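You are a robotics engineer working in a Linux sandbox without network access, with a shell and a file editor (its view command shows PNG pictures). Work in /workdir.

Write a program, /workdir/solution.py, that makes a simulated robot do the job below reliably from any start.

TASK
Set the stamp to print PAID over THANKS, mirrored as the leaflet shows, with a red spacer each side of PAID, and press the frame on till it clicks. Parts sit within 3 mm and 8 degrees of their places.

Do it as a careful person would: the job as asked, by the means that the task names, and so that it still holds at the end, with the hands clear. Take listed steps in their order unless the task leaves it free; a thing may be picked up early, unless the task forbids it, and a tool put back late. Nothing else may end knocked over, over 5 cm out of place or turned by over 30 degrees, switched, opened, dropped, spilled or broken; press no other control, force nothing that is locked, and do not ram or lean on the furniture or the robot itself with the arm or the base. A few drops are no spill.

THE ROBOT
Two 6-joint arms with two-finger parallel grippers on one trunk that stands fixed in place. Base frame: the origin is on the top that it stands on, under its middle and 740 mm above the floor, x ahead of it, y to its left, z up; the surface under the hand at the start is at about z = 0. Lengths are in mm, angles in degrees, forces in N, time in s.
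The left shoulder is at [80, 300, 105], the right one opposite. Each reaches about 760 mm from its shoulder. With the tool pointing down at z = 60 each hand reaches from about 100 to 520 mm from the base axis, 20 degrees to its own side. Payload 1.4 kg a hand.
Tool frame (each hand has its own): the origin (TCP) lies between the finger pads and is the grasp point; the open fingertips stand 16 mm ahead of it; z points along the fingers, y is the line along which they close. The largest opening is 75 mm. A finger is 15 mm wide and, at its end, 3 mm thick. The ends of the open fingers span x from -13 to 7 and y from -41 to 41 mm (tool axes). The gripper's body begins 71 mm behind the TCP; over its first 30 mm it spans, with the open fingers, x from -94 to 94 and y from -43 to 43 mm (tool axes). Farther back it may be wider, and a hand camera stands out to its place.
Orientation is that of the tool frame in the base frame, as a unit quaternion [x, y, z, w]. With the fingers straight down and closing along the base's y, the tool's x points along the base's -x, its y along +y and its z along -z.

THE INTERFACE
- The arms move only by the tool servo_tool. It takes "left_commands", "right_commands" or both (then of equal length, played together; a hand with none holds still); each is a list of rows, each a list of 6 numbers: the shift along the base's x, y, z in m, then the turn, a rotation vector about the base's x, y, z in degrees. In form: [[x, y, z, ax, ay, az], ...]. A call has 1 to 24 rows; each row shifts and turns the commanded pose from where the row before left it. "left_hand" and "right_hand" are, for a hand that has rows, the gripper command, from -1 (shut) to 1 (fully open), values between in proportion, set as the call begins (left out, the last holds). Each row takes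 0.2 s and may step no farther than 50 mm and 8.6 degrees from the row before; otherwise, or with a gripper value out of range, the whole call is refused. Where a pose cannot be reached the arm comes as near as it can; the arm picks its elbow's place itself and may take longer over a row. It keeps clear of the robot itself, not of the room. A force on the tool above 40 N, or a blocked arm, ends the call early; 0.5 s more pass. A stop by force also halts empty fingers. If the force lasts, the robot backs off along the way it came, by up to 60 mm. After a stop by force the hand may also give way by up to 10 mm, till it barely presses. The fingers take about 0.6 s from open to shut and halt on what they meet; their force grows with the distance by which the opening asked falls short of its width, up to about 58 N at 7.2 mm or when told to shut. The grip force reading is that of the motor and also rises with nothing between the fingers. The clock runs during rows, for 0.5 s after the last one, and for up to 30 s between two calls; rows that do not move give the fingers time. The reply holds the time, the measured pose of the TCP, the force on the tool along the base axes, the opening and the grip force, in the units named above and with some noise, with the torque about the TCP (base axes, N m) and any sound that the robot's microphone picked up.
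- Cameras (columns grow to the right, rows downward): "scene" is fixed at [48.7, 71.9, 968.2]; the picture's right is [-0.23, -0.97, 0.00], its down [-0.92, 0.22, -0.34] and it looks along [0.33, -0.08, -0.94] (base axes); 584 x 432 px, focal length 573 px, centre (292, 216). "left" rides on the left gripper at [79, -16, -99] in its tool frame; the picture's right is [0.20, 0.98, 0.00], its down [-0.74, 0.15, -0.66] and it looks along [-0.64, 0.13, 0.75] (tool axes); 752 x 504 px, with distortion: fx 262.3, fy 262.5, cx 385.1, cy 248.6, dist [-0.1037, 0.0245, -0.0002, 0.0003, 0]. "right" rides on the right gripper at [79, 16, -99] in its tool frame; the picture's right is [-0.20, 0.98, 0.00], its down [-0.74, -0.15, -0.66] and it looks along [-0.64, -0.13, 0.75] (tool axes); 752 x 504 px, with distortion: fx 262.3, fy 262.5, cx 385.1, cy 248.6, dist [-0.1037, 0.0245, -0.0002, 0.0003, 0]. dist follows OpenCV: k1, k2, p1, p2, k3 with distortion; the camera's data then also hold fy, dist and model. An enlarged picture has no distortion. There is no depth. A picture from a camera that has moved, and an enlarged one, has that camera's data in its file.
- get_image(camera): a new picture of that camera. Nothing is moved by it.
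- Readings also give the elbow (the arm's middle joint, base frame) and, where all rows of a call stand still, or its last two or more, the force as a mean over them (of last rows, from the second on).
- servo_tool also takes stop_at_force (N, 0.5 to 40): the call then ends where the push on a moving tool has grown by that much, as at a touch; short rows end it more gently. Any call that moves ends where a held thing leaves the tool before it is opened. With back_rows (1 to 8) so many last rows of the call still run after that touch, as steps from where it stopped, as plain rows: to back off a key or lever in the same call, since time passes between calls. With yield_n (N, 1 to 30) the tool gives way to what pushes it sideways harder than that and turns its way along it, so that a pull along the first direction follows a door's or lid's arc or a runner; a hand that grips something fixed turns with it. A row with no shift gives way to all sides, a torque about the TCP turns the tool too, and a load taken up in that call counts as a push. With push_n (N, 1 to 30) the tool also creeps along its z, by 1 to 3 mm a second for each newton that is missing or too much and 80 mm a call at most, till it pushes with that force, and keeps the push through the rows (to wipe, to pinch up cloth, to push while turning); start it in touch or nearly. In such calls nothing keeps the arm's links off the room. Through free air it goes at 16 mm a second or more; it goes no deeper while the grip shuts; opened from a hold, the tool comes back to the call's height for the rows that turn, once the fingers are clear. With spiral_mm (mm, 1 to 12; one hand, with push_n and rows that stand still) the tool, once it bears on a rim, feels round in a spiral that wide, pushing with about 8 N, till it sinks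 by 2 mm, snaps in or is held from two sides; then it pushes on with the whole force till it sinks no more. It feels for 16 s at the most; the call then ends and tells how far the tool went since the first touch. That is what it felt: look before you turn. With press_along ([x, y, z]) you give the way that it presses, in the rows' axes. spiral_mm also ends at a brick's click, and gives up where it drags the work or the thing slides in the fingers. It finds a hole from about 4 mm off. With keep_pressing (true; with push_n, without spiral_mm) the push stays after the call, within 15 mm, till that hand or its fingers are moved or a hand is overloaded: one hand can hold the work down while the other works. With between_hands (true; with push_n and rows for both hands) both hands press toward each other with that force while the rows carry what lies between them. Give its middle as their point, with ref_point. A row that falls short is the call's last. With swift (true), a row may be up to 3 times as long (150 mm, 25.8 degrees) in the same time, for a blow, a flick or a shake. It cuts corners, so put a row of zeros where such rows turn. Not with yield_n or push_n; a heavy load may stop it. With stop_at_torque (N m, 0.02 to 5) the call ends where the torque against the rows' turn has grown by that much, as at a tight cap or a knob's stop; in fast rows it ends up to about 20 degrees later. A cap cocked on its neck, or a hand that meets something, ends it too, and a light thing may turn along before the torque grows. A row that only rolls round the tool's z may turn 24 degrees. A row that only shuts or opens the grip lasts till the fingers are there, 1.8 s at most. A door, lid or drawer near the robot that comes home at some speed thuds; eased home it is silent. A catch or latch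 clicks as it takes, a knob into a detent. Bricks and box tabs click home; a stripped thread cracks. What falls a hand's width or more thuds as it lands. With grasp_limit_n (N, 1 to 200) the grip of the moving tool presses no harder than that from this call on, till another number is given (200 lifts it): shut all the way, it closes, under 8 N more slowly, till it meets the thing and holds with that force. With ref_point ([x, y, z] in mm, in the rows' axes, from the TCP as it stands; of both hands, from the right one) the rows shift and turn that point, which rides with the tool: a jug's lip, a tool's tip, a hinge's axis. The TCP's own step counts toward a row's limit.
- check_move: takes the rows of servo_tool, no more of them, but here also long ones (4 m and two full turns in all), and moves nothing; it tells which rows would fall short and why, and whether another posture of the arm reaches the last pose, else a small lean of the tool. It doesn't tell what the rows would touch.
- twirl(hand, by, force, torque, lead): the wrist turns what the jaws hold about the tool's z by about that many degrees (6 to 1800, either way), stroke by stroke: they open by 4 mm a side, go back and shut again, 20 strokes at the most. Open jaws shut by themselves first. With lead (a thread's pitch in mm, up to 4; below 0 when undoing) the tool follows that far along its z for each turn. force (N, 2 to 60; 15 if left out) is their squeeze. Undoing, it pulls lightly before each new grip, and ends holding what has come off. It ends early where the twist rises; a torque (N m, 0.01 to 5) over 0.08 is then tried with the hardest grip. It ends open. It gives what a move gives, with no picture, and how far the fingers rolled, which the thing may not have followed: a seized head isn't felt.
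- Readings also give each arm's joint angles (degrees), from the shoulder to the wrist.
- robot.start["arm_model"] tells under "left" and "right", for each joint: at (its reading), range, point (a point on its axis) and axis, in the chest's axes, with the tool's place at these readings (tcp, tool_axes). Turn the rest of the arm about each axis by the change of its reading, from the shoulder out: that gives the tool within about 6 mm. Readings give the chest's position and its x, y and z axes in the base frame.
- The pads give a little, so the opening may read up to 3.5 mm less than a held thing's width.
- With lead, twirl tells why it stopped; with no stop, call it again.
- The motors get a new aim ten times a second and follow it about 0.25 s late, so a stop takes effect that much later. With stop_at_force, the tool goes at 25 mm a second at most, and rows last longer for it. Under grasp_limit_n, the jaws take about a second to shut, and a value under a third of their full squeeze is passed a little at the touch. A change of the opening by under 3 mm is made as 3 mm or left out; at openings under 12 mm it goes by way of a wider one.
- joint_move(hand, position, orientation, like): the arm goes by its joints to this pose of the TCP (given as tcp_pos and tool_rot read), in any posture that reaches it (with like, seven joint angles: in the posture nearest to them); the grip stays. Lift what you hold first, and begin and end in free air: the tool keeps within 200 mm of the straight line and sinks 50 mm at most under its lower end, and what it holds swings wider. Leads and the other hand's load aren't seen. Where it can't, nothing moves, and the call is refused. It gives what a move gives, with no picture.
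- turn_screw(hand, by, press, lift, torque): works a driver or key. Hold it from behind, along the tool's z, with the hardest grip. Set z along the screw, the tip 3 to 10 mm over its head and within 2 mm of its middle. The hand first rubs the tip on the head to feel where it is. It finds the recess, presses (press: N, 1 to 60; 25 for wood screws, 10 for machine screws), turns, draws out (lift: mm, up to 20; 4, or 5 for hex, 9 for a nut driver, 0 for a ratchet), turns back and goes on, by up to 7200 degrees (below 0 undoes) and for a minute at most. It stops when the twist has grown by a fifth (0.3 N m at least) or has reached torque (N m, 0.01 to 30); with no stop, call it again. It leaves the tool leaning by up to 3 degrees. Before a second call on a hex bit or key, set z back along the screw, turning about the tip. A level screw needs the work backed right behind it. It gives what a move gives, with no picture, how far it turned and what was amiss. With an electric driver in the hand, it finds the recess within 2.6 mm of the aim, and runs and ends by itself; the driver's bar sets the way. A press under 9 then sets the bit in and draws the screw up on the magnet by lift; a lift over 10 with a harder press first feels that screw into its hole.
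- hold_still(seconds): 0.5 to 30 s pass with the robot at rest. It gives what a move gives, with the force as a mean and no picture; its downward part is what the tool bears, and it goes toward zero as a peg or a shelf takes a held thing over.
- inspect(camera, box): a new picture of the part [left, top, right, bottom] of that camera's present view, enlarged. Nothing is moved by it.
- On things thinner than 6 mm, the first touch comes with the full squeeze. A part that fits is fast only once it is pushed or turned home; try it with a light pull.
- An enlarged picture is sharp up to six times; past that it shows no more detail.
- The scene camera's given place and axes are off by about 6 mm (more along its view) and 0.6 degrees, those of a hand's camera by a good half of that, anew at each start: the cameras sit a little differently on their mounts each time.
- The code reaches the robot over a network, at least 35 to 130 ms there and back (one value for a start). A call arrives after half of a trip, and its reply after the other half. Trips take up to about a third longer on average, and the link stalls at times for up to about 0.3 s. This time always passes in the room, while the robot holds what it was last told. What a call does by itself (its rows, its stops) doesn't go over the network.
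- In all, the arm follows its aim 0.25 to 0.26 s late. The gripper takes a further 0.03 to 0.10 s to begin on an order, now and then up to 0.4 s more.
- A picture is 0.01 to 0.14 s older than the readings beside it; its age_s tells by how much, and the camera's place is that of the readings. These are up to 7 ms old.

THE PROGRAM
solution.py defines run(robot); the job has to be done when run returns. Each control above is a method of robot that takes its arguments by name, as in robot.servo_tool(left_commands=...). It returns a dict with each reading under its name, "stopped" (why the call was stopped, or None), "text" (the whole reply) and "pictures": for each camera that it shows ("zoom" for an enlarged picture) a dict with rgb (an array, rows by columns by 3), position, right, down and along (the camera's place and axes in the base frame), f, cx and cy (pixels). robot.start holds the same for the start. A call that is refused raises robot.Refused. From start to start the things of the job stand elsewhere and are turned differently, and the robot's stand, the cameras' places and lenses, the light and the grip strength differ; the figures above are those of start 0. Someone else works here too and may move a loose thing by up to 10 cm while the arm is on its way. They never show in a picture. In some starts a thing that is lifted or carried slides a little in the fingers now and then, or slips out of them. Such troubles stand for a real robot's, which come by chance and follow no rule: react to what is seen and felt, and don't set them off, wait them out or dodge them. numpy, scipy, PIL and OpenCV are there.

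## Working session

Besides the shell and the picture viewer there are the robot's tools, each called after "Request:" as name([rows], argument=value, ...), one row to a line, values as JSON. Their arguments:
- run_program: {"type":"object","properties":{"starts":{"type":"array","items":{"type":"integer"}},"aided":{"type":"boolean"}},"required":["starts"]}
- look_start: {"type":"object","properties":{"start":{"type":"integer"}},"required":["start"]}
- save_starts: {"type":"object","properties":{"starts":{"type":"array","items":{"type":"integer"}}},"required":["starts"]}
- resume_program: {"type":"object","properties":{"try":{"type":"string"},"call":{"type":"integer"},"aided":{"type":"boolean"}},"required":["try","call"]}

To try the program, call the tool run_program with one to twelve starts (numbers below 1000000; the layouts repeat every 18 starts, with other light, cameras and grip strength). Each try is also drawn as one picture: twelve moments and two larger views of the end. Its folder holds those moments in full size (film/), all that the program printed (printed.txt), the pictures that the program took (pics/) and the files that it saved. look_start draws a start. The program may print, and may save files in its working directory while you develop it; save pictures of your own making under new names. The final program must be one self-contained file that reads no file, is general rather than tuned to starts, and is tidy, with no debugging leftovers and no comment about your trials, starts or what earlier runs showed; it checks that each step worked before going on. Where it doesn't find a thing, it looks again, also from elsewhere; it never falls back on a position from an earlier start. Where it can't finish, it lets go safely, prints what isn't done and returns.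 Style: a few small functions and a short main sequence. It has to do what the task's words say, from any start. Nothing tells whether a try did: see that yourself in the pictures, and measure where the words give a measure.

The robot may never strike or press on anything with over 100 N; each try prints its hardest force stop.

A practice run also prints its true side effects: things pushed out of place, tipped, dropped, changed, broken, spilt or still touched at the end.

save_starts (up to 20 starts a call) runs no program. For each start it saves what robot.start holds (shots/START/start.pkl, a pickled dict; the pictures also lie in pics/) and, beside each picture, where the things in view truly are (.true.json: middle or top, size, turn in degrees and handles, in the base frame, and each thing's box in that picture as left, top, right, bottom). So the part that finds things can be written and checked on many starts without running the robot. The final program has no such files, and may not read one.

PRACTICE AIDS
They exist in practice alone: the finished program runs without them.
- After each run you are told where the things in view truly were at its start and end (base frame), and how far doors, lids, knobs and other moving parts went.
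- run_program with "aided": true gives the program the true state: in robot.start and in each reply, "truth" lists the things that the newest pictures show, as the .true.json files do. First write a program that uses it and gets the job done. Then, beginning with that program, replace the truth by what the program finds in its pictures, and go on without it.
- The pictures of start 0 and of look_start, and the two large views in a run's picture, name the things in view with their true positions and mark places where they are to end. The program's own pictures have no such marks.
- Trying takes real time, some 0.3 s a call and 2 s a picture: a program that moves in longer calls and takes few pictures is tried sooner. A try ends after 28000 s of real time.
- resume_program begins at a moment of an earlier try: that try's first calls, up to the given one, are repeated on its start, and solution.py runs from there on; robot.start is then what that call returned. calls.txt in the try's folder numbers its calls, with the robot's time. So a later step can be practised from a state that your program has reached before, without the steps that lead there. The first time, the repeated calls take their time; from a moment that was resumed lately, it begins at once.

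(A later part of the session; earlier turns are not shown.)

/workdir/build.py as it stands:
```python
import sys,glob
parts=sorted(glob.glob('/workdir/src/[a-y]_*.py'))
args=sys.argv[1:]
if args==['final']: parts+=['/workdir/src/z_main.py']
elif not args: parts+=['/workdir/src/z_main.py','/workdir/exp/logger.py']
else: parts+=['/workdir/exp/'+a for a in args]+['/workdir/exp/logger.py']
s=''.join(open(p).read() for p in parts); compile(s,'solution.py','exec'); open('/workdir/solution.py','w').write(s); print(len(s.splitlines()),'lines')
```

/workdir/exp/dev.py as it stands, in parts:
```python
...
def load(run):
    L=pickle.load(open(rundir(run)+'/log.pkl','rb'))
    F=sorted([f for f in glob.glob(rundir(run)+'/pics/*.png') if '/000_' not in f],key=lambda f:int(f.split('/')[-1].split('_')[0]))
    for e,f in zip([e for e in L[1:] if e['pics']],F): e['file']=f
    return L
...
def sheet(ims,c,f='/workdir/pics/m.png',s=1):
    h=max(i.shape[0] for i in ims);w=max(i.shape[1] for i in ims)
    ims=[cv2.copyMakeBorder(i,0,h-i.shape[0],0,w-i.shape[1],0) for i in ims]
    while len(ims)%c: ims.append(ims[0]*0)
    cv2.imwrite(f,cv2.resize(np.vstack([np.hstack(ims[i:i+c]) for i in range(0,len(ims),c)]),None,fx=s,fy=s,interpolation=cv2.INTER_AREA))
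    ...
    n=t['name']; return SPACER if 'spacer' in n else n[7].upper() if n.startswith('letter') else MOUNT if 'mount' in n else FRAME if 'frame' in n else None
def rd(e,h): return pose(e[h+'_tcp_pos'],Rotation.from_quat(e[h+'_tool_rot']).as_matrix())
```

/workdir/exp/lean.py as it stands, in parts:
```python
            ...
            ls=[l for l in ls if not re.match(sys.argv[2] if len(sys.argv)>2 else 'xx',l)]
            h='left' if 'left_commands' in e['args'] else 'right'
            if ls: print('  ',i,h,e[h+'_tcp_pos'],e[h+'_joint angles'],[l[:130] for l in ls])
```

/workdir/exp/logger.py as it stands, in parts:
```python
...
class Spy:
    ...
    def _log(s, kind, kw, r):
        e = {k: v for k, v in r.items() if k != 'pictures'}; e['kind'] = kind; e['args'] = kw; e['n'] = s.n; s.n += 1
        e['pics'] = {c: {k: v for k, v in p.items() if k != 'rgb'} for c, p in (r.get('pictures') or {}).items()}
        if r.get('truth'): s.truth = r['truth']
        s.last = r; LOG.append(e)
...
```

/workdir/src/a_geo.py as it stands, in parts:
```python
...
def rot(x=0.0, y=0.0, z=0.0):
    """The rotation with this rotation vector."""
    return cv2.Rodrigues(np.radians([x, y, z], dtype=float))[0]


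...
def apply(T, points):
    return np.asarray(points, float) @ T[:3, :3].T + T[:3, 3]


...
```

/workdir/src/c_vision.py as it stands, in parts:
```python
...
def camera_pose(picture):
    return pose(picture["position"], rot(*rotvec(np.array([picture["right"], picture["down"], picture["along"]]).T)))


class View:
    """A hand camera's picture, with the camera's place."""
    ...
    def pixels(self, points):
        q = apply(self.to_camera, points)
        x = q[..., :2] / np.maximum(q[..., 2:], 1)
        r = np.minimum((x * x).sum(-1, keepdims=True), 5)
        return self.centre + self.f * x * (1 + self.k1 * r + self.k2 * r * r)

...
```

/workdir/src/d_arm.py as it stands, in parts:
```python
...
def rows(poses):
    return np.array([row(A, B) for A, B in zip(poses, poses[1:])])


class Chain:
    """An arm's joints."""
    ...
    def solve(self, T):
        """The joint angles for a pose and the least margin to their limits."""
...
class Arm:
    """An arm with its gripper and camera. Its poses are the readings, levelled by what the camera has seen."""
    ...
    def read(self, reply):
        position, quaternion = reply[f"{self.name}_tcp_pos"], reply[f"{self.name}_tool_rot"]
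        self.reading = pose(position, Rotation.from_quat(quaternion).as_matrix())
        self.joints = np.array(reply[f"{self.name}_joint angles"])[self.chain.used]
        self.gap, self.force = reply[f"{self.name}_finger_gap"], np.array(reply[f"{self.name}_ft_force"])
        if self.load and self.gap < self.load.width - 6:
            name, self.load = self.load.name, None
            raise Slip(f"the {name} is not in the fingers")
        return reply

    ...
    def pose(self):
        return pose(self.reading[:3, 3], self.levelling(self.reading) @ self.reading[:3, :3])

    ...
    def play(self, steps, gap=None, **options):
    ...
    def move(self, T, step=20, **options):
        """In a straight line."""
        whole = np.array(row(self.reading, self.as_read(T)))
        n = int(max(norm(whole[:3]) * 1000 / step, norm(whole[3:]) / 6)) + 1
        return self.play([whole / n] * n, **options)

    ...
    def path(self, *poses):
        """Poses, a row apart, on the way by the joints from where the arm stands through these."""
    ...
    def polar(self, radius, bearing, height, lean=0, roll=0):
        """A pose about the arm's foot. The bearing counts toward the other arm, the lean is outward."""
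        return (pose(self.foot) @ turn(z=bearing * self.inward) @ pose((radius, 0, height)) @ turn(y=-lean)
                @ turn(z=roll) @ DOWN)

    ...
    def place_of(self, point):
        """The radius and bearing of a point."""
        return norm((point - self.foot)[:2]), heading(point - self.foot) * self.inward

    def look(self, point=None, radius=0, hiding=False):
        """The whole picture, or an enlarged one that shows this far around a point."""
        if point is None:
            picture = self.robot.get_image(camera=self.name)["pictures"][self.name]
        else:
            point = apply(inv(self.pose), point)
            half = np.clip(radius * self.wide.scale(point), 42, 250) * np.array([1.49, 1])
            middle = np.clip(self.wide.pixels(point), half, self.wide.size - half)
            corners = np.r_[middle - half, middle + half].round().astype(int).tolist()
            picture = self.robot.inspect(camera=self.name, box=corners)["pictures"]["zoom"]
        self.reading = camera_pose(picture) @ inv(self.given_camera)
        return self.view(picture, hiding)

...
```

```bash
cd /workdir/exp; cat > wr.py <<'E'
from dev import *
def joints_at(ch,q):
    T=np.eye(4); P=[]
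    for axis,point,angle in zip(ch.axes,ch.points,q-ch.home):
        P.append(apply(T,point)); R=rot(*axis*angle); T=T@pose(point-R@point,R)
    return np.array(P)
for d in sorted(glob.glob('/workdir/runs/01[3-7]*/log.pkl')):
    L=pickle.load(open(d,'rb')); out=[]
    sc=L[0]['pics']['scene']['position'] if 'scene' in L[0]['pics'] else None
    for h in ('left','right'):
        ch=Chain(L[0],h); prev=L[0]; best=[]
        for i,e in enumerate(L):
            if e['kind']=='servo_tool':
                if h+'_commands' in e['args']:
                    T=rd(prev,h); c=np.array(e['args'][h+'_commands'])
                    q=np.array(e[h+'_joint angles'])[ch.used]
                    if 'leant' in e['text']: print('   CONTACT',d[14:24],i,joints_at(ch,q)[2:].round(0).tolist())
                    elif len(c)>4 and max(q[0]*(1 if h=='left' else 1),prev[h+'_joint angles'][0])>70:
                        for r in c:
                            T=pose(T[:3,3]+r[:3]*1000,rot(*r[3:])@T[:3,:3]); P=joints_at(ch,ch.solve(T)[0])
                            best.append((np.hypot(*P[3,:2]),i,P[3].round(0).tolist(),P[4].round(0).tolist()))
                prev=e
        if best: print(d[14:24],h,sc,*min(best)[1:])
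E
python wr.py
```

```text
013_start9 left [ -26.9 -194.6  987.4] 177 [69.0, -43.0, 342.0] [70.0, -86.0, 270.0]
013_start9 right [ -26.9 -194.6  987.4] 33 [44.0, -67.0, 353.0] [41.0, -28.0, 279.0]
014_start9 left [ -26.9 -194.6  987.4] 73 [25.0, 98.0, 353.0] [17.0, 55.0, 282.0]
015_start7 left [-747.2 -474.3  645.7] 70 [36.0, 88.0, 350.0] [32.0, 47.0, 277.0]
015_start7 right [-747.2 -474.3  645.7] 32 [23.0, -105.0, 353.0] [15.0, -60.0, 283.0]
015_start9 left [ -26.9 -194.6  987.4] 78 [7.0, 108.0, 360.0] [-5.0, 65.0, 288.0]
015_start9 right [ -26.9 -194.6  987.4] 32 [24.0, -84.0, 350.0] [17.0, -45.0, 277.0]
   CONTACT 016_start1 700 [[60.0, 360.0, 357.0], [59.0, 108.0, 352.0], [59.0, 60.0, 283.0], [59.0, 96.0, 243.0]]
   CONTACT 016_start1 821 [[78.0, 353.0, 358.0], [-2.0, 113.0, 353.0], [-15.0, 72.0, 281.0], [-4.0, 108.0, 244.0]]
016_start1 left [  55.6  246.3 1021.7] 71 [66.0, 69.0, 347.0] [67.0, 33.0, 271.0]
016_start1 right [  55.6  246.3 1021.7] 51 [22.0, -70.0, 347.0] [17.0, -35.0, 271.0]
016_start5 left [-171.    60.5 1368. ] 78 [21.0, 93.0, 356.0] [14.0, 53.0, 283.0]
016_start5 right [-171.    60.5 1368. ] 47 [21.0, -88.0, 351.0] [13.0, -48.0, 278.0]
016_start7 left [-747.2 -474.3  645.7] 82 [33.0, 93.0, 350.0] [28.0, 51.0, 278.0]
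016_start7 right [-747.2 -474.3  645.7] 61 [27.0, -101.0, 353.0] [19.0, -57.0, 282.0]
016_start9 left [ -26.9 -194.6  987.4] 418 [21.0, 99.0, 352.0] [13.0, 56.0, 281.0]
016_start9 right [ -26.9 -194.6  987.4] 49 [25.0, -84.0, 350.0] [18.0, -44.0, 276.0]
017_start1 left [  55.6  246.3 1021.7] 86 [25.0, 121.0, 361.0] [16.0, 79.0, 289.0]
017_start1 right [  55.6  246.3 1021.7] 70 [24.0, -95.0, 372.0] [18.0, -60.0, 296.0]
017_start2 left [-554.5 -900.7  401.2] 959 [66.0, 29.0, 265.0] [67.0, -25.0, 201.0]
017_start2 right [-554.5 -900.7  401.2] 552 [90.0, 28.0, 373.0] [93.0, 66.0, 299.0]
   CONTACT 017_start3 80 [[68.0, 344.0, 361.0], [23.0, 96.0, 373.0], [17.0, 63.0, 296.0], [24.0, 105.0, 264.0]]
017_start3 left [ 136.3  146.8 1003.9] 82 [43.0, 91.0, 360.0] [40.0, 58.0, 283.0]
017_start3 right [ 136.3  146.8 1003.9] 60 [51.0, -104.0, 372.0] [49.0, -64.0, 298.0]
017_start5 left [-171.    60.5 1368. ] 620 [87.0, 16.0, 378.0] [90.0, -25.0, 305.0]
017_start5 right [-171.    60.5 1368. ] 1170 [30.0, -109.0, 357.0] [24.0, -70.0, 283.0]
017_start7 left [-747.2 -474.3  645.7] 83 [21.0, 112.0, 371.0] [13.0, 73.0, 297.0]
017_start7 right [-747.2 -474.3  645.7] 1365 [65.0, 23.0, 337.0] [65.0, 59.0, 261.0]
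017_start9 left [ -26.9 -194.6  987.4] 202 [121.0, -2.0, 375.0] [130.0, -46.0, 304.0]
017_start9 right [ -26.9 -194.6  987.4] 58 [27.0, -97.0, 348.0] [21.0, -62.0, 272.0]
```

```bash
cd /workdir/exp; python - <<'E'
from dev import *
ims=[]
for r in ('17:3','17:9','17:1'):
    L=load(r)
    es=[e for e in L[:100] if e['kind']=='get_image' and e['notes']['arm']=='left']
    for e in es[3:5]:
        im=cv2.imread(e['file']); cv2.putText(im,f"{r} {e['notes']['tool'][:3,3].round()}",(5,28),0,.9,(0,255,255),2); ims.append(im)
sheet(ims,3,s=.6)
E
```

```text
(no output)
```

View /workdir/pics/m.png

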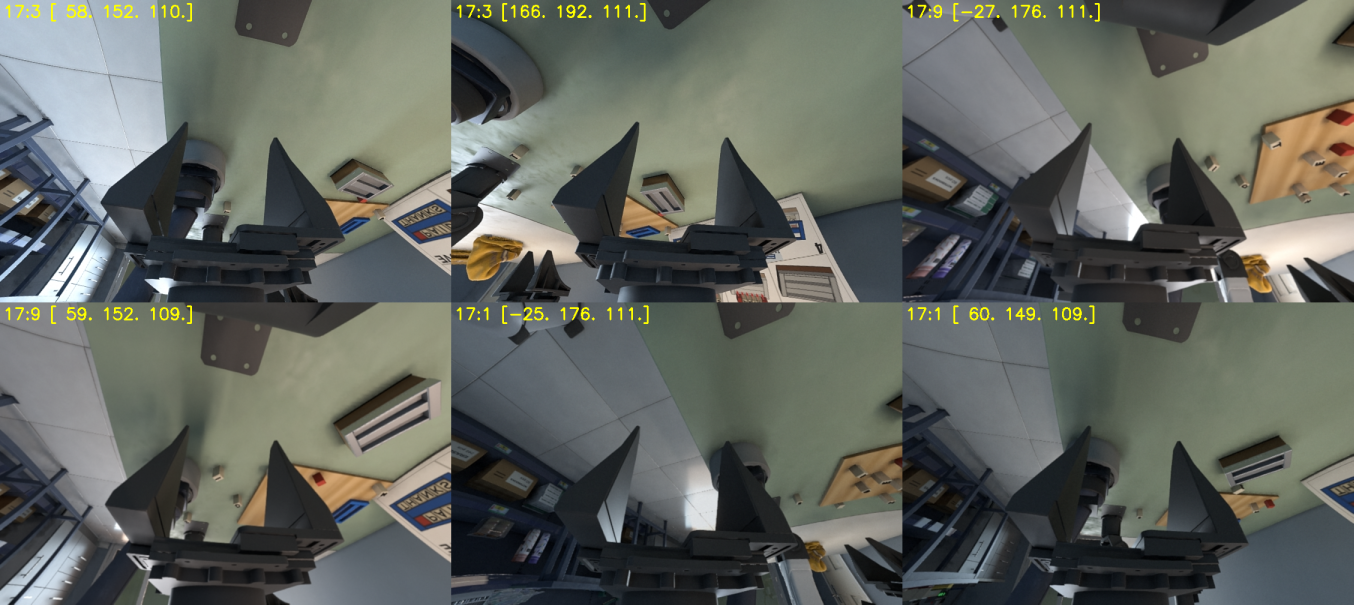

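```bash
cd /workdir/exp; python - <<'E'
from dev import *
ims=[]
for s in range(18):
    st=pickle.load(open(f'/workdir/shots/{s}/start.pkl','rb')); p=st['pictures']['scene']; print(s,np.round(p['position']),np.round(p['along'],2),round(p['f']))
    if s in (0,1,2,3,5,7,9,4,6):
        im=np.ascontiguousarray(cv2.resize(p['rgb'][...,::-1],(584,432))); cv2.putText(im,f"{s}",(5,28),0,.9,(0,255,255),2); ims.append(im)
sheet(ims,3,s=.75)
E
```

```text
0 [ 49.  72. 968.] [ 0.33 -0.08 -0.94] 573
1 [  56.  246. 1022.] [ 0.32 -0.19 -0.93] 594
2 [-554. -901.  401.] [ 0.7   0.69 -0.2 ] 594
3 [ 136.  147. 1004.] [ 0.25 -0.19 -0.95] 594
4 [  53. -813.  312.] [ 0.3   0.93 -0.21] 594
5 [-171.   60. 1368.] [ 0.27 -0.   -0.96] 594
6 [-15. 189. 995.] [ 0.33 -0.09 -0.94] 516
7 [-747. -474.  646.] [ 0.84  0.37 -0.4 ] 594
8 [-209.  544. 1132.] [ 0.49 -0.41 -0.77] 594
9 [ -27. -195.  987.] [ 0.26  0.25 -0.93] 544
10 [  7. -69. 961.] [ 0.32  0.03 -0.95] 594
11 [ 38. -87. 976.] [ 0.32  0.12 -0.94] 563
12 [ -161. -1063.   467.] [ 0.39  0.88 -0.26] 594
13 [-90.  -4. 624.] [ 0.51 -0.02 -0.86] 292
14 [-100.  -17.  617.] [ 0.4  -0.11 -0.91] 281
15 [  65.  237. 1042.] [ 0.31 -0.15 -0.94] 547
16 [ 56. 239. 987.] [ 0.32 -0.14 -0.94] 588
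17 [  96.   94. 1006.] [ 0.26 -0.08 -0.96] 593
```

View /workdir/pics/m.png

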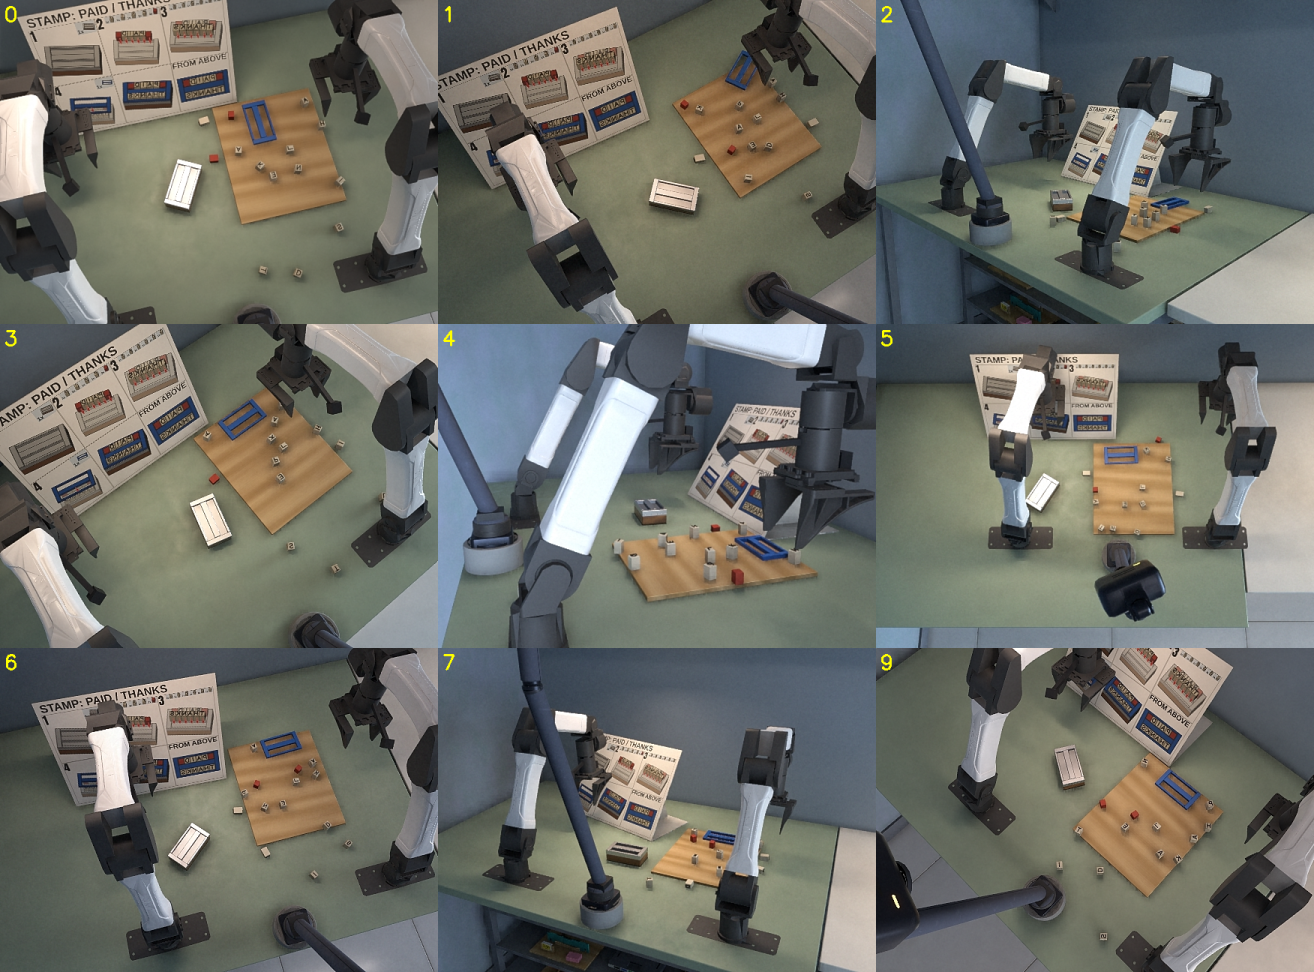

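```bash
cd /workdir/exp; cat > wr2.py <<'E'
from dev import *
import matplotlib; matplotlib.use('Agg'); import matplotlib.pyplot as plt
def joints_at(ch,q):
    T=np.eye(4); P=[]
    for axis,point,angle in zip(ch.axes,ch.points,q-ch.home):
        P.append(apply(T,point)); R=rot(*axis*angle); T=T@pose(point-R@point,R)
    return np.array(P)
for run in ('16:1','17:1','17:3'):
    L=load(run); h='left'; ch=Chain(L[0],h); prev=L[0]
    for i,e in enumerate(L):
        if e['kind']=='servo_tool':
            if h+'_commands' in e['args'] and max(e[h+'_joint angles'][0],prev[h+'_joint angles'][0])>80:
                T=rd(prev,h); out=[]
                for r in np.array(e['args'][h+'_commands']):
                    T=pose(T[:3,3]+r[:3]*1000,rot(*r[3:])@T[:3,:3]); q=ch.solve(T)[0]; P=joints_at(ch,q)
                    if q[0]>75: out.append(P[3].round().astype(int).tolist())
                print(run,i,'LEANT' if 'leant' in e['text'] else '',e['clock']-prev['clock'],len(e['args'][h+'_commands']),out[::2])
            prev=e
E
sed -i '/matplotlib/d' wr2.py; python wr2.py | cut -c1-260
```

```text
16:1 71  4.5 10 [[106, 77, 353], [66, 69, 347]]
16:1 74  2.6000000000000014 7 [[90, 69, 347]]
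16:1 147  3.200000000000003 4 [[146, -82, 330], [127, -57, 317]]
16:1 149  1.0 2 [[118, -43, 302]]
16:1 151  1.2999999999999972 3 [[117, -44, 291], [117, -45, 277]]
16:1 153  0.7999999999999972 1 [[118, -45, 270]]
16:1 154  1.8000000000000114 5 [[117, -47, 269], [117, -47, 269], [117, -47, 269]]
16:1 155  1.1999999999999886 3 [[117, -47, 287], [117, -47, 323]]
16:1 158  4.800000000000011 20 [[118, -21, 333], [117, 33, 354], [112, 88, 363]]
16:1 399  4.399999999999977 6 [[146, -79, 338], [126, -56, 331], [107, -29, 322]]
16:1 401  1.3000000000000114 3 [[105, -28, 308], [117, -45, 294]]
16:1 403  1.0 2 [[117, -45, 285]]
16:1 405  0.8999999999999773 1 [[118, -47, 270]]
16:1 406  1.8000000000000114 5 [[118, -47, 270], [118, -47, 270], [118, -47, 270]]
16:1 407  1.1000000000000227 3 [[118, -47, 288], [118, -47, 325]]
16:1 410  4.5 18 [[119, -23, 334], [118, 31, 354], [113, 85, 363]]
16:1 697  8.0 19 [[103, 124, 369], [69, 119, 369], [35, 121, 369], [1, 129, 369], [-30, 143, 369], [-50, 144, 354]]
16:1 700 LEANT 2.3999999999999773 6 [[-34, 133, 354], [2, 117, 354], [40, 110, 354]]
16:1 703  2.6000000000000227 7 [[78, 109, 352]]
16:1 758  5.600000000000023 17 [[106, 122, 363], [72, 115, 361], [36, 114, 358], [1, 120, 355]]
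16:1 763  3.300000000000068 6 [[1, 120, 355], [39, 111, 354], [78, 111, 354]]
16:1 816  6.100000000000023 16 [[135, 15, 362], [91, 114, 368], [52, 111, 368], [13, 117, 368], [-24, 131, 368], [-57, 152, 368], [-79, 158, 353]]
16:1 821 LEANT 3.599999999999909 6 [[-65, 143, 353], [-31, 121, 353], [7, 107, 353]]
16:1 823  2.400000000000091 9 [[16, 108, 353], [53, 103, 353], [90, 104, 353]]
17:1 86  6.700000000000003 20 [[97, 122, 370], [61, 118, 366], [25, 121, 361], [-10, 132, 356], [-42, 149, 352], [-42, 149, 352]]
17:1 89  3.1000000000000085 9 [[-26, 140, 353], [8, 126, 353], [44, 119, 352], [63, 118, 352], [63, 118, 352]]
17:1 92  3.3999999999999915 11 [[81, 119, 351]]
17:3 80 LEANT 5.5 20 [[103, 95, 372], [61, 90, 372], [19, 94, 372], [-21, 106, 372], [-57, 126, 372], [-57, 126, 347], [-57, 126, 347]]
17:3 82  1.6999999999999886 5 [[43, 91, 360], [63, 90, 347], [63, 90, 347]]
17:3 85  3.700000000000003 11 [[82, 93, 347]]
```

```bash
cd /workdir; cat > exp/x_probe.py <<'E'

def run(robot):
    for name in ("left", "right"):
        arm = Arm(robot, name)
        arm.play(rows(arm.path(arm.polar(200, 0, 130), arm.polar(135, 20, 120))))
        out = []
        for bearing in (80, 90, 100, 110, 120):
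            arm.play(rows(arm.path(arm.polar(130, bearing, 110))))
            what = 'free'
            for r in range(136, 230, 6):
                reply = arm.move(arm.polar(r, bearing, 110))
                t = reply["text"]
                if "leant" in t or "out of reach" in t or reply["stopped"]:
                    what = 'leant' if 'leant' in t else 'reach' if 'reach' in t else reply["stopped"][:60]
                    break
            out.append(f"{bearing}:{arm.place_of(arm.pose[:3,3])[0]:.0f} {what}")
            arm.move(arm.polar(130, bearing, 110))
        print(name, out)
        arm.play(rows(arm.path(arm.polar(130, 20, 120), arm.polar(210, -15, 125))))
E
python build.py x_probe.py
```

```text
1227 lines
```

Request:
run_program(starts=[1,3,9,5,16,11], aided=true)

```text
start 1: the program ran to its end; ended at 120 s after 126 calls; force stops 0; side effects: none; picture: runs/018_start1/film.png
truly, at the start (base frame, mm): stamp mount middle [294.0, 54.0, 18.0], turned 47.0 degrees; blank spacer middle [322.0, -129.0, 19.0], turned 22.0 degrees; letter p block middle [413.0, -215.0, 21.0], turned 19.0 degrees; letter a block middle [360.0, -175.0, 21.0], turned -105.0 degrees; letter i block middle [241.0, -120.0, 21.0], turned -38.0 degrees; letter d block middle [283.0, -210.0, 21.0], turned 134.0 degrees; blank spacer middle [488.0, -97.0, 19.0], turned -72.0 degrees; letter t block middle [281.0, -353.0, 7.0], turned 172.0 degrees; letter h block middle [378.0, -321.0, 21.0], turned -179.0 degrees; letter a block middle [425.0, -326.0, 21.0], turned -176.0 degrees; letter n block middle [347.0, -52.0, 7.0], turned 64.0 degrees; letter k block middle [455.0, -121.0, 21.0], turned -56.0 degrees; letter s block middle [134.0, -217.0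, 13.0], turned -6.0 degrees; type frame middle [498.0, -290.0, 13.0], turned 120.0 degrees; letter l block middle [360.0, -231.0, 21.0], turned 177.0 degrees; type board middle [365.0, -203.0, 4.0], turned -89.0 degrees
truly, at the end (base frame, mm): stamp mount middle [294.0, 54.0, 18.0], turned 47.0 degrees; blank spacer middle [322.0, -129.0, 19.0], turned 22.0 degrees; letter p block middle [413.0, -215.0, 21.0], turned 19.0 degrees; letter a block middle [360.0, -175.0, 21.0], turned -105.0 degrees; letter i block middle [241.0, -120.0, 21.0], turned -38.0 degrees; letter d block middle [283.0, -210.0, 21.0], turned 134.0 degrees; blank spacer middle [488.0, -97.0, 19.0], turned -72.0 degrees; letter t block middle [281.0, -353.0, 7.0], turned 172.0 degrees; letter h block middle [378.0, -321.0, 21.0], turned -179.0 degrees; letter a block middle [425.0, -326.0, 21.0], turned -176.0 degrees; letter n block middle [347.0, -52.0, 7.0], turned 64.0 degrees; letter k block middle [455.0, -121.0, 21.0], turned -56.0 degrees; letter s block middle [134.0, -217.0, 13.0], turned -6.0 degrees; type frame middle [498.0, -290.0, 13.0], turned 120.0 degrees; letter l block middle [360.0, -231.0, 21.0], turned 177.0 degrees; letter e block middle [304.0, -177.0, 21.0], turned -90.0 degrees
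left ['80:228 free', '90:192 reach', '100:189 reach', '110:156 leant', '120:169 reach']
right ['80:225 free', '90:189 reach', '100:168 leant', '110:159 leant', '120:168 reach']
calls 127 cpu 0

start 3: the program ran to its end; ended at 120 s after 124 calls; force stops 0; side effects: none; picture: runs/018_start3/film.png
truly, at the start (base frame, mm): stamp mount middle [329.0, 18.0, 18.0], turned 166.0 degrees; blank spacer middle [508.0, -320.0, 19.0], turned 174.0 degrees; letter p block middle [349.0, -190.0, 21.0], turned 70.0 degrees; letter a block middle [430.0, -255.0, 21.0], turned 35.0 degrees; letter i block middle [289.0, -344.0, 13.0], turned -69.0 degrees; letter d block middle [130.0, -335.0, 13.0], turned 53.0 degrees; blank spacer middle [406.0, -52.0, 7.0], turned -85.0 degrees; letter t block middle [76.0, -134.0, 13.0], turned 82.0 degrees; letter h block middle [350.0, -323.0, 21.0], turned 115.0 degrees; letter a block middle [499.0, -102.0, 21.0], turned 22.0 degrees; letter n block middle [452.0, -299.0, 21.0], turned -28.0 degrees; letter k block middle [399.0, -219.0, 21.0], turned -176.0 degrees; letter s block middle [174.0, -88.0, 13.0], turned 60.0 degrees; type frame middle [485.0, -200.0, 13.0], turned -90.0 degrees; letter l block middle [365.0, -228.0, 21.0], turned 176.0 degrees; type board middle [370.0, -200.0, 4.0], turned -90.0 degrees
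truly, at the end (base frame, mm): stamp mount middle [329.0, 18.0, 18.0], turned 166.0 degrees; blank spacer middle [508.0, -320.0, 19.0], turned 174.0 degrees; letter p block middle [349.0, -190.0, 21.0], turned 70.0 degrees; letter a block middle [430.0, -255.0, 21.0], turned 35.0 degrees; letter i block middle [289.0, -344.0, 13.0], turned -69.0 degrees; letter d block middle [130.0, -335.0, 13.0], turned 53.0 degrees; blank spacer middle [406.0, -52.0, 7.0], turned -85.0 degrees; letter t block middle [76.0, -134.0, 13.0], turned 82.0 degrees; letter h block middle [350.0, -323.0, 21.0], turned 115.0 degrees; letter a block middle [499.0, -102.0, 21.0], turned 22.0 degrees; letter n block middle [452.0, -299.0, 21.0], turned -28.0 degrees; letter k block middle [399.0, -219.0, 21.0], turned -176.0 degrees; letter s block middle [174.0, -88.0, 13.0], turned 60.0 degrees; type frame middle [485.0, -200.0, 13.0], turned -90.0 degrees; letter l block middle [365.0, -228.0, 21.0], turned 176.0 degrees; letter e block middle [310.0, -172.0, 21.0], turned -91.0 degrees
left ['80:226 free', '90:178 reach', '100:153 leant', '110:152 leant', '120:168 reach']
right ['80:225 free', '90:204 reach', '100:195 reach', '110:164 reach', '120:169 reach']
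calls 125 cpu 0

start 9: the program ran to its end; ended at 147 s after 141 calls; force stops 0; side effects: none; picture: runs/018_start9/film.png
truly, at the start (base frame, mm): stamp mount middle [285.0, 198.0, 18.0], turned 58.0 degrees; blank spacer middle [302.0, -17.0, 19.0], turned 77.0 degrees; letter p block middle [452.0, -138.0, 21.0], turned -35.0 degrees; letter a block middle [268.0, -129.0, 21.0], turned -99.0 degrees; letter i block middle [80.0, 30.0, 13.0], turned -42.0 degrees; letter d block middle [138.0, -51.0, 13.0], turned -135.0 degrees; blank spacer middle [269.0, 62.0, 19.0], turned -34.0 degrees; letter t block middle [174.0, 55.0, 21.0], turned -75.0 degrees; letter h block middle [402.0, -171.0, 21.0], turned -53.0 degrees; letter a block middle [355.0, -164.0, 21.0], turned 33.0 degrees; letter n block middle [430.0, 61.0, 21.0], turned -165.0 degrees; letter k block middle [287.0, -169.0, 21.0], turned -14.0 degrees; letter s block middle [33.0, -160.0, 13.0], turned 42.0 degrees; type frame middle [435.0, -50.0, 13.0], turned -90.0 degrees; stamp leaflet middle [570.0, 220.0, 133.0], turned -90.0 degrees; letter l block middle [315.0, -78.0, 21.0], turned 176.0 degrees
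truly, at the end (base frame, mm): stamp mount middle [285.0, 198.0, 18.0], turned 58.0 degrees; blank spacer middle [302.0, -17.0, 19.0], turned 77.0 degrees; letter p block middle [452.0, -138.0, 21.0], turned -35.0 degrees; letter a block middle [268.0, -129.0, 21.0], turned -99.0 degrees; letter i block middle [80.0, 30.0, 13.0], turned -42.0 degrees; letter d block middle [138.0, -51.0, 13.0], turned -135.0 degrees; blank spacer middle [269.0, 62.0, 19.0], turned -34.0 degrees; letter t block middle [174.0, 55.0, 21.0], turned -75.0 degrees; letter h block middle [402.0, -171.0, 21.0], turned -53.0 degrees; letter a block middle [355.0, -164.0, 21.0], turned 33.0 degrees; letter n block middle [430.0, 61.0, 21.0], turned -165.0 degrees; letter k block middle [287.0, -169.0, 21.0], turned -14.0 degrees; letter s block middle [33.0, -160.0, 13.0], turned 42.0 degrees; type frame middle [435.0, -50.0, 13.0], turned -90.0 degrees; letter l block middle [315.0, -78.0, 21.0], turned 176.0 degrees; stamp leaflet middle [570.0, 220.0, 133.0], turned -90.0 degrees
left ['80:227 free', '90:226 free', '100:193 reach', '110:164 reach', '120:171 reach']
right ['80:226 free', '90:225 free', '100:193 reach', '110:164 reach', '120:170 reach']
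calls 142 cpu 0

start 5: the program ran to its end; ended at 110 s after 118 calls; force stops 0; side effects: none; picture: runs/018_start5/film.png
truly, at the start (base frame, mm): stamp mount middle [199.0, 235.0, 18.0], turned -32.0 degrees; blank spacer middle [380.0, -137.0, 11.0], turned 153.0 degrees; letter p block middle [162.0, -77.0, 21.0], turned 118.0 degrees; letter a block middle [197.0, -197.0, 8.0], turned -8.0 degrees; letter d block middle [73.0, -58.0, 21.0], turned -21.0 degrees; blank spacer middle [209.0, 69.0, 19.0], turned -177.0 degrees; letter t block middle [87.0, 51.0, 21.0], turned 56.0 degrees; letter h block middle [309.0, -164.0, 21.0], turned 159.0 degrees; letter a block middle [168.0, 68.0, 21.0], turned -175.0 degrees; letter n block middle [266.0, 98.0, 8.0], turned 0.0 degrees; letter k block middle [340.0, -95.0, 21.0], turned 35.0 degrees; letter s block middle [85.0, 16.0, 21.0], turned -13.0 degrees; type frame middle [327.0, -14.0, 13.0], turned 92.0 degrees; stamp leaflet middle [482.0, 212.0, 133.0], turned -90.0 degrees; letter l block middle [215.0, -78.0, 21.0], turned 176.0 degrees; type board middle [220.0, -50.0, 4.0], turned -90.0 degrees
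truly, at the end (base frame, mm): stamp mount middle [199.0, 235.0, 18.0], turned -32.0 degrees; blank spacer middle [380.0, -137.0, 11.0], turned 153.0 degrees; letter p block middle [162.0, -77.0, 21.0], turned 118.0 degrees; letter a block middle [197.0, -197.0, 8.0], turned -8.0 degrees; letter d block middle [73.0, -58.0, 21.0], turned -21.0 degrees; blank spacer middle [209.0, 69.0, 19.0], turned -177.0 degrees; letter t block middle [87.0, 51.0, 21.0], turned 56.0 degrees; letter h block middle [309.0, -164.0, 21.0], turned 159.0 degrees; letter a block middle [168.0, 68.0, 21.0], turned -175.0 degrees; letter n block middle [266.0, 98.0, 8.0], turned 0.0 degrees; letter k block middle [340.0, -95.0, 21.0], turned 35.0 degrees; letter s block middle [85.0, 16.0, 21.0], turned -13.0 degrees; type frame middle [327.0, -14.0, 13.0], turned 92.0 degrees; stamp leaflet middle [482.0, 212.0, 133.0], turned -90.0 degrees; letter l block middle [215.0, -78.0, 21.0], turned 176.0 degrees; type board middle [220.0, -50.0, 4.0], turned -90.0 degrees
left ['80:226 free', '90:227 free', '100:194 reach', '110:163 reach', '120:170 reach']
right ['80:228 free', '90:227 free', '100:222 reach', '110:222 reach', '120:222 reach']
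calls 119 cpu 0

start 16: the program ran to its end; ended at 130 s after 137 calls; force stops 0; side effects: none; picture: runs/018_start16/film.png
truly, at the start (base frame, mm): stamp mount middle [352.0, 128.0, 18.0], turned 49.0 degrees; blank spacer middle [407.0, -71.0, 19.0], turned 170.0 degrees; letter p block middle [473.0, 15.0, 21.0], turned -56.0 degrees; letter a block middle [434.0, -29.0, 21.0], turned 39.0 degrees; letter i block middle [198.0, -214.0, 7.0], turned 94.0 degrees; letter d block middle [251.0, -144.0, 21.0], turned 169.0 degrees; blank spacer middle [360.0, 45.0, 7.0], turned -107.0 degrees; letter t block middle [295.0, -217.0, 21.0], turned -97.0 degrees; letter h block middle [507.0, -209.0, 21.0], turned 47.0 degrees; letter a block middle [344.0, -65.0, 21.0], turned 136.0 degrees; letter n block middle [414.0, -126.0, 21.0], turned 51.0 degrees; letter k block middle [326.0, -201.0, 21.0], turned 84.0 degrees; letter s block middle [154.0, -228.0, 13.0], turned 109.0 degrees; type frame middle [510.0, -127.0, 13.0], turned 134.0 degrees; letter l block middle [365.0, -128.0, 21.0], turned 176.0 degrees; stamp leaflet middle [625.0, 253.0, 133.0], turned -89.0 degrees
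truly, at the end (base frame, mm): stamp mount middle [352.0, 128.0, 18.0], turned 49.0 degrees; blank spacer middle [407.0, -71.0, 19.0], turned 170.0 degrees; letter p block middle [473.0, 15.0, 21.0], turned -56.0 degrees; letter a block middle [434.0, -29.0, 21.0], turned 39.0 degrees; letter i block middle [198.0, -214.0, 7.0], turned 94.0 degrees; letter d block middle [251.0, -144.0, 21.0], turned 169.0 degrees; blank spacer middle [360.0, 45.0, 7.0], turned -107.0 degrees; letter t block middle [295.0, -217.0, 21.0], turned -97.0 degrees; letter h block middle [507.0, -209.0, 21.0], turned 47.0 degrees; letter a block middle [344.0, -65.0, 21.0], turned 136.0 degrees; letter n block middle [414.0, -126.0, 21.0], turned 51.0 degrees; letter k block middle [326.0, -201.0, 21.0], turned 84.0 degrees; letter s block middle [154.0, -228.0, 13.0], turned 109.0 degrees; type frame middle [510.0, -127.0, 13.0], turned 134.0 degrees; letter l block middle [365.0, -128.0, 21.0], turned 176.0 degrees; type board middle [370.0, -100.0, 4.0], turned -90.0 degrees
left ['80:226 free', '90:205 reach', '100:194 reach', '110:163 reach', '120:171 reach']
right ['80:228 free', '90:249 reach', '100:189 reach', '110:155 leant', '120:169 reach']
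calls 138 cpu 0

start 11: the program ran to its end; ended at 133 s after 140 calls; force stops 0; side effects: none; picture: runs/018_start11/film.png
truly, at the start (base frame, mm): stamp mount middle [296.0, 164.0, 18.0], turned 154.0 degrees; blank spacer middle [423.0, -8.0, 7.0], turned 7.0 degrees; letter p block middle [404.0, -192.0, 21.0], turned -45.0 degrees; letter a block middle [383.0, -235.0, 21.0], turned -3.0 degrees; letter i block middle [137.0, 8.0, 13.0], turned 22.0 degrees; letter d block middle [280.0, -112.0, 21.0], turned 78.0 degrees; blank spacer middle [376.0, -104.0, 19.0], turned 78.0 degrees; letter t block middle [200.0, -235.0, 7.0], turned -83.0 degrees; letter h block middle [340.0, -137.0, 21.0], turned -85.0 degrees; letter a block middle [356.0, -4.0, 8.0], turned -7.0 degrees; letter n block middle [398.0, -274.0, 21.0], turned 158.0 degrees; letter k block middle [489.0, -230.0, 21.0], turned 117.0 degrees; letter s block middle [190.0, -145.0, 13.0], turned 95.0 degrees; type frame middle [485.0, -150.0, 13.0], turned -90.0 degrees; letter l block middle [365.0, -178.0, 21.0], turned 176.0 degrees; type board middle [370.0, -150.0, 4.0], turned -90.0 degrees
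truly, at the end (base frame, mm): stamp mount middle [296.0, 164.0, 18.0], turned 154.0 degrees; blank spacer middle [423.0, -8.0, 7.0], turned 7.0 degrees; letter p block middle [404.0, -192.0, 21.0], turned -45.0 degrees; letter a block middle [383.0, -235.0, 21.0], turned -3.0 degrees; letter i block middle [137.0, 8.0, 13.0], turned 22.0 degrees; letter d block middle [280.0, -112.0, 21.0], turned 78.0 degrees; blank spacer middle [376.0, -104.0, 19.0], turned 78.0 degrees; letter t block middle [200.0, -235.0, 7.0], turned -83.0 degrees; letter h block middle [340.0, -137.0, 21.0], turned -85.0 degrees; letter a block middle [356.0, -4.0, 8.0], turned -7.0 degrees; letter n block middle [398.0, -274.0, 21.0], turned 158.0 degrees; letter k block middle [489.0, -230.0, 21.0], turned 117.0 degrees; letter s block middle [190.0, -145.0, 13.0], turned 95.0 degrees; type frame middle [485.0, -150.0, 13.0], turned -90.0 degrees; letter l block middle [365.0, -178.0, 21.0], turned 176.0 degrees; letter e block middle [310.0, -122.0, 21.0], turned -91.0 degrees
left ['80:224 free', '90:227 free', '100:194 reach', '110:164 reach', '120:169 reach']
right ['80:225 free', '90:227 free', '100:194 reach', '110:164 reach', '120:170 reach']
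calls 141 cpu 0
```

```bash
cd /workdir/exp; python - <<'E'
from dev import *
for r in ('18:1','18:3','18:16','18:9'):
    L=load(r); print(r)
    for e in L[1:]:
        ls=[l for l in e['text'].splitlines() if 'reach' in l or 'leant' in l]
        h='left' if 'left_commands' in e['args'] else 'right'
        if ls: print('  ',e['n'],e[h+'_tcp_pos'],e[h+'_ft_force'],np.round(e[h+'_joint angles']).astype(int).tolist(),[l[l.find('(row'):][:110] if 'reach' in l else l for l in ls])
E
```

```text
18:1
   34 [64.3, 107.6, 113.4] [5.3, 11.5, 7.7] [90, -4, 0, 112, 76, 91, -1] ["(row 1: the arm would meet the robot's body; short by 8.0 mm and 1.0 degrees)"]
   47 [27.3, 114.0, 111.1] [-0.8, 1.8, 1.7] [100, -8, 0, 115, 73, 90, 0] ["(row 1: the arm would meet the robot's body; short by 4.0 mm and 0.0 degrees)"]
   54 [6.8, 153.3, 112.0] [-1.0, 1.2, -0.1] [110, -15, 0, 121, 75, 90, 0] ['the left forearm leant on something, up to 4 N']
   63 [-24.2, 153.8, 109.8] [-0.6, 0.5, -2.9] [120, -13, 0, 119, 74, 90, 0] ["(row 1: the arm would meet the robot's body; short by 3.0 mm and 0.0 degrees)"]
   99 [64.5, -110.6, 114.3] [6.1, -15.6, 11.3] [90, -4, 0, 112, 77, 91, -2] ["(row 1: the arm would meet the robot's body; short by 5.0 mm and 1.0 degrees)"]
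   108 [31.3, -134.3, 113.2] [0.3, -2.2, -0.9] [100, -13, 0, 119, 75, 90, 0] ['the right forearm leant on something, up to 6 N']
   115 [5.4, -150.6, 110.5] [1.2, -1.2, -1.6] [110, -15, 0, 121, 74, 90, 0] ['the right forearm leant on something, up to 4 N']
   124 [-24.2, -154.3, 109.7] [-0.1, -0.2, -0.8] [120, -13, 0, 119, 74, 90, 0] ["(row 1: the arm would meet the robot's body; short by 4.0 mm and 0.0 degrees)"]
18:3
   33 [58.0, 121.8, 115.9] [4.7, 21.5, 12.1] [90, -6, 0, 114, 78, 89, -2] ["(row 1: the arm would meet the robot's body; short by 12.0 mm and 2.0 degrees)"]
   40 [32.9, 149.7, 114.0] [0.4, 3.8, -1.4] [100, -16, 0, 121, 76, 90, 0] ['the left forearm leant on something, up to 7 N']
   41 [37.1, 163.2, 107.9] [-0.3, -0.3, 0.7] [100, -21, 0, 125, 75, 90, -1] ['the left forearm leant on something, up to 7 N']
   46 [7.7, 157.7, 110.4] [-0.2, -0.1, -0.3] [110, -17, 0, 122, 75, 90, 0] ['the left forearm leant on something, up to 5 N']
   55 [-24.0, 154.1, 110.4] [-0.2, 1.3, 0.6] [120, -13, 0, 120, 74, 90, 0] ["(row 1: the arm would meet the robot's body; short by 3.0 mm and 0.0 degrees)"]
   90 [59.8, -95.5, 109.9] [-0.1, -1.3, -0.7] [90, -5, 0, 113, 72, 90, 0] ["(row 1: the arm would meet the robot's body; short by 4.0 mm and 0.0 degrees)"]
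   104 [26.4, -108.2, 110.1] [0.5, 0.0, 0.0] [100, -7, 0, 115, 73, 90, 0] ["(row 1: the arm would meet the robot's body; short by 8.0 mm and 0.0 degrees)"]
   113 [3.7, -146.0, 109.7] [0.6, -0.6, -0.1] [110, -14, 0, 120, 74, 90, 0] ["(row 1: the arm would meet the robot's body; short by 8.0 mm and 0.0 degrees)"]
   122 [-24.5, -153.3, 110.3] [0.0, -0.2, -0.3] [120, -13, 0, 119, 74, 90, 0] ["(row 1: the arm would meet the robot's body; short by 3.0 mm and 0.0 degrees)"]
18:16
   34 [60.2, 95.4, 110.2] [0.3, 0.7, -1.0] [90, -5, 0, 113, 72, 90, 0] ["(row 1: the arm would meet the robot's body; short by 9.0 mm and 0.0 degrees)"]
   48 [26.2, 108.9, 110.2] [0.0, 0.0, -0.6] [100, -7, 0, 115, 72, 90, 0] ["(row 1: the arm would meet the robot's body; short by 8.0 mm and 0.0 degrees)"]
   56 [4.1, 146.6, 110.5] [0.6, 2.0, -2.2] [110, -14, 0, 120, 74, 90, 0] ["(row 1: the arm would meet the robot's body; short by 3.0 mm and 0.0 degrees)"]
   66 [-26.3, 152.0, 110.4] [0.1, 0.7, -0.4] [120, -12, 0, 119, 74, 90, 0] ["(row 1: the arm would meet the robot's body; short by 7.0 mm and 0.0 degrees)"]
   103 [63.6, -51.1, 102.3] [1.0, -0.4, -0.5] [90, -1, 0, 110, 64, 91, 1] ["(row 1: the arm would meet the robot's body; short by 6.0 mm and 1.0 degrees)"]
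   117 [27.2, -113.7, 111.3] [-0.3, -2.4, 1.2] [100, -8, 0, 115, 74, 90, 0] ["(row 1: the arm would meet the robot's body; short by 13.0 mm and 1.0 degrees)"]
   125 [7.1, -154.8, 112.7] [0.6, -2.5, -0.8] [110, -15, 0, 121, 76, 90, 0] ["(row 1: the arm would meet the robot's body; short by 6.0 mm and 0.0 degrees)", 'the right forearm leant on something, up to 8 N']
   126 [13.9, -169.4, 108.4] [-1.5, 0.4, 0.3] [109, -20, 0, 125, 75, 90, 0] ['the right forearm leant on something, up to 5 N']
   135 [-24.3, -153.0, 110.1] [-0.4, -0.7, -0.7] [120, -13, 0, 119, 74, 90, 0] ["(row 1: the arm would meet the robot's body; short by 9.0 mm and 0.0 degrees)"]
18:9
   50 [26.1, 109.9, 109.9] [0.3, 0.3, -0.4] [100, -7, 0, 115, 72, 90, 0] ["(row 1: the arm would meet the robot's body; short by 9.0 mm and 0.0 degrees)"]
   59 [3.6, 146.5, 110.3] [0.3, 0.0, -0.4] [110, -14, 0, 120, 74, 90, 0] ["(row 1: the arm would meet the robot's body; short by 9.0 mm and 0.0 degrees)"]
   69 [-25.1, 152.2, 110.4] [0.6, 0.5, 0.7] [120, -12, 0, 119, 74, 90, 0] ["(row 1: the arm would meet the robot's body; short by 7.0 mm and 0.0 degrees)"]
   121 [25.8, -109.9, 110.3] [0.2, -0.3, -0.1] [100, -8, 0, 115, 72, 90, 0] ["(row 1: the arm would meet the robot's body; short by 8.0 mm and 0.0 degrees)"]
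   129 [4.1, -146.0, 111.0] [-0.7, -0.5, -0.8] [110, -14, 0, 120, 74, 90, 0] ["(row 1: the arm would meet the robot's body; short by 3.0 mm and 0.0 degrees)"]
   139 [-24.5, -152.8, 110.0] [-0.1, 0.3, -0.5] [120, -13, 0, 119, 73, 90, 0] ["(row 1: the arm would meet the robot's body; short by 9.0 mm and 0.0 degrees)"]
```

```bash
cd /workdir/exp; python - <<'E'
from dev import *
ims=[]
for s in (1,3,16,15,6,9,2,7,11):
    st=pickle.load(open(f'/workdir/shots/{s}/start.pkl','rb')); p=st['pictures']['scene']; v=View(p,camera_pose(p))
    im=np.ascontiguousarray(p['rgb'][...,::-1]); 
    for lean,col in ((0,(0,0,255)),(.15,(0,255,255)),(.3,(0,255,0))):
        for z in range(80,600,40):
            u=v.pixels(np.array([-lean*(z-80),0,z])); cv2.circle(im,tuple(int(x) for x in np.clip(u,-999,999)),3 if z!=280 else 6,col,-1)
    im=cv2.resize(im,(584,432)); cv2.putText(im,f"{s}",(5,28),0,.9,(0,255,255),2); ims.append(im)
sheet(ims,3,s=.75)
E
```

```text
(no output)
```

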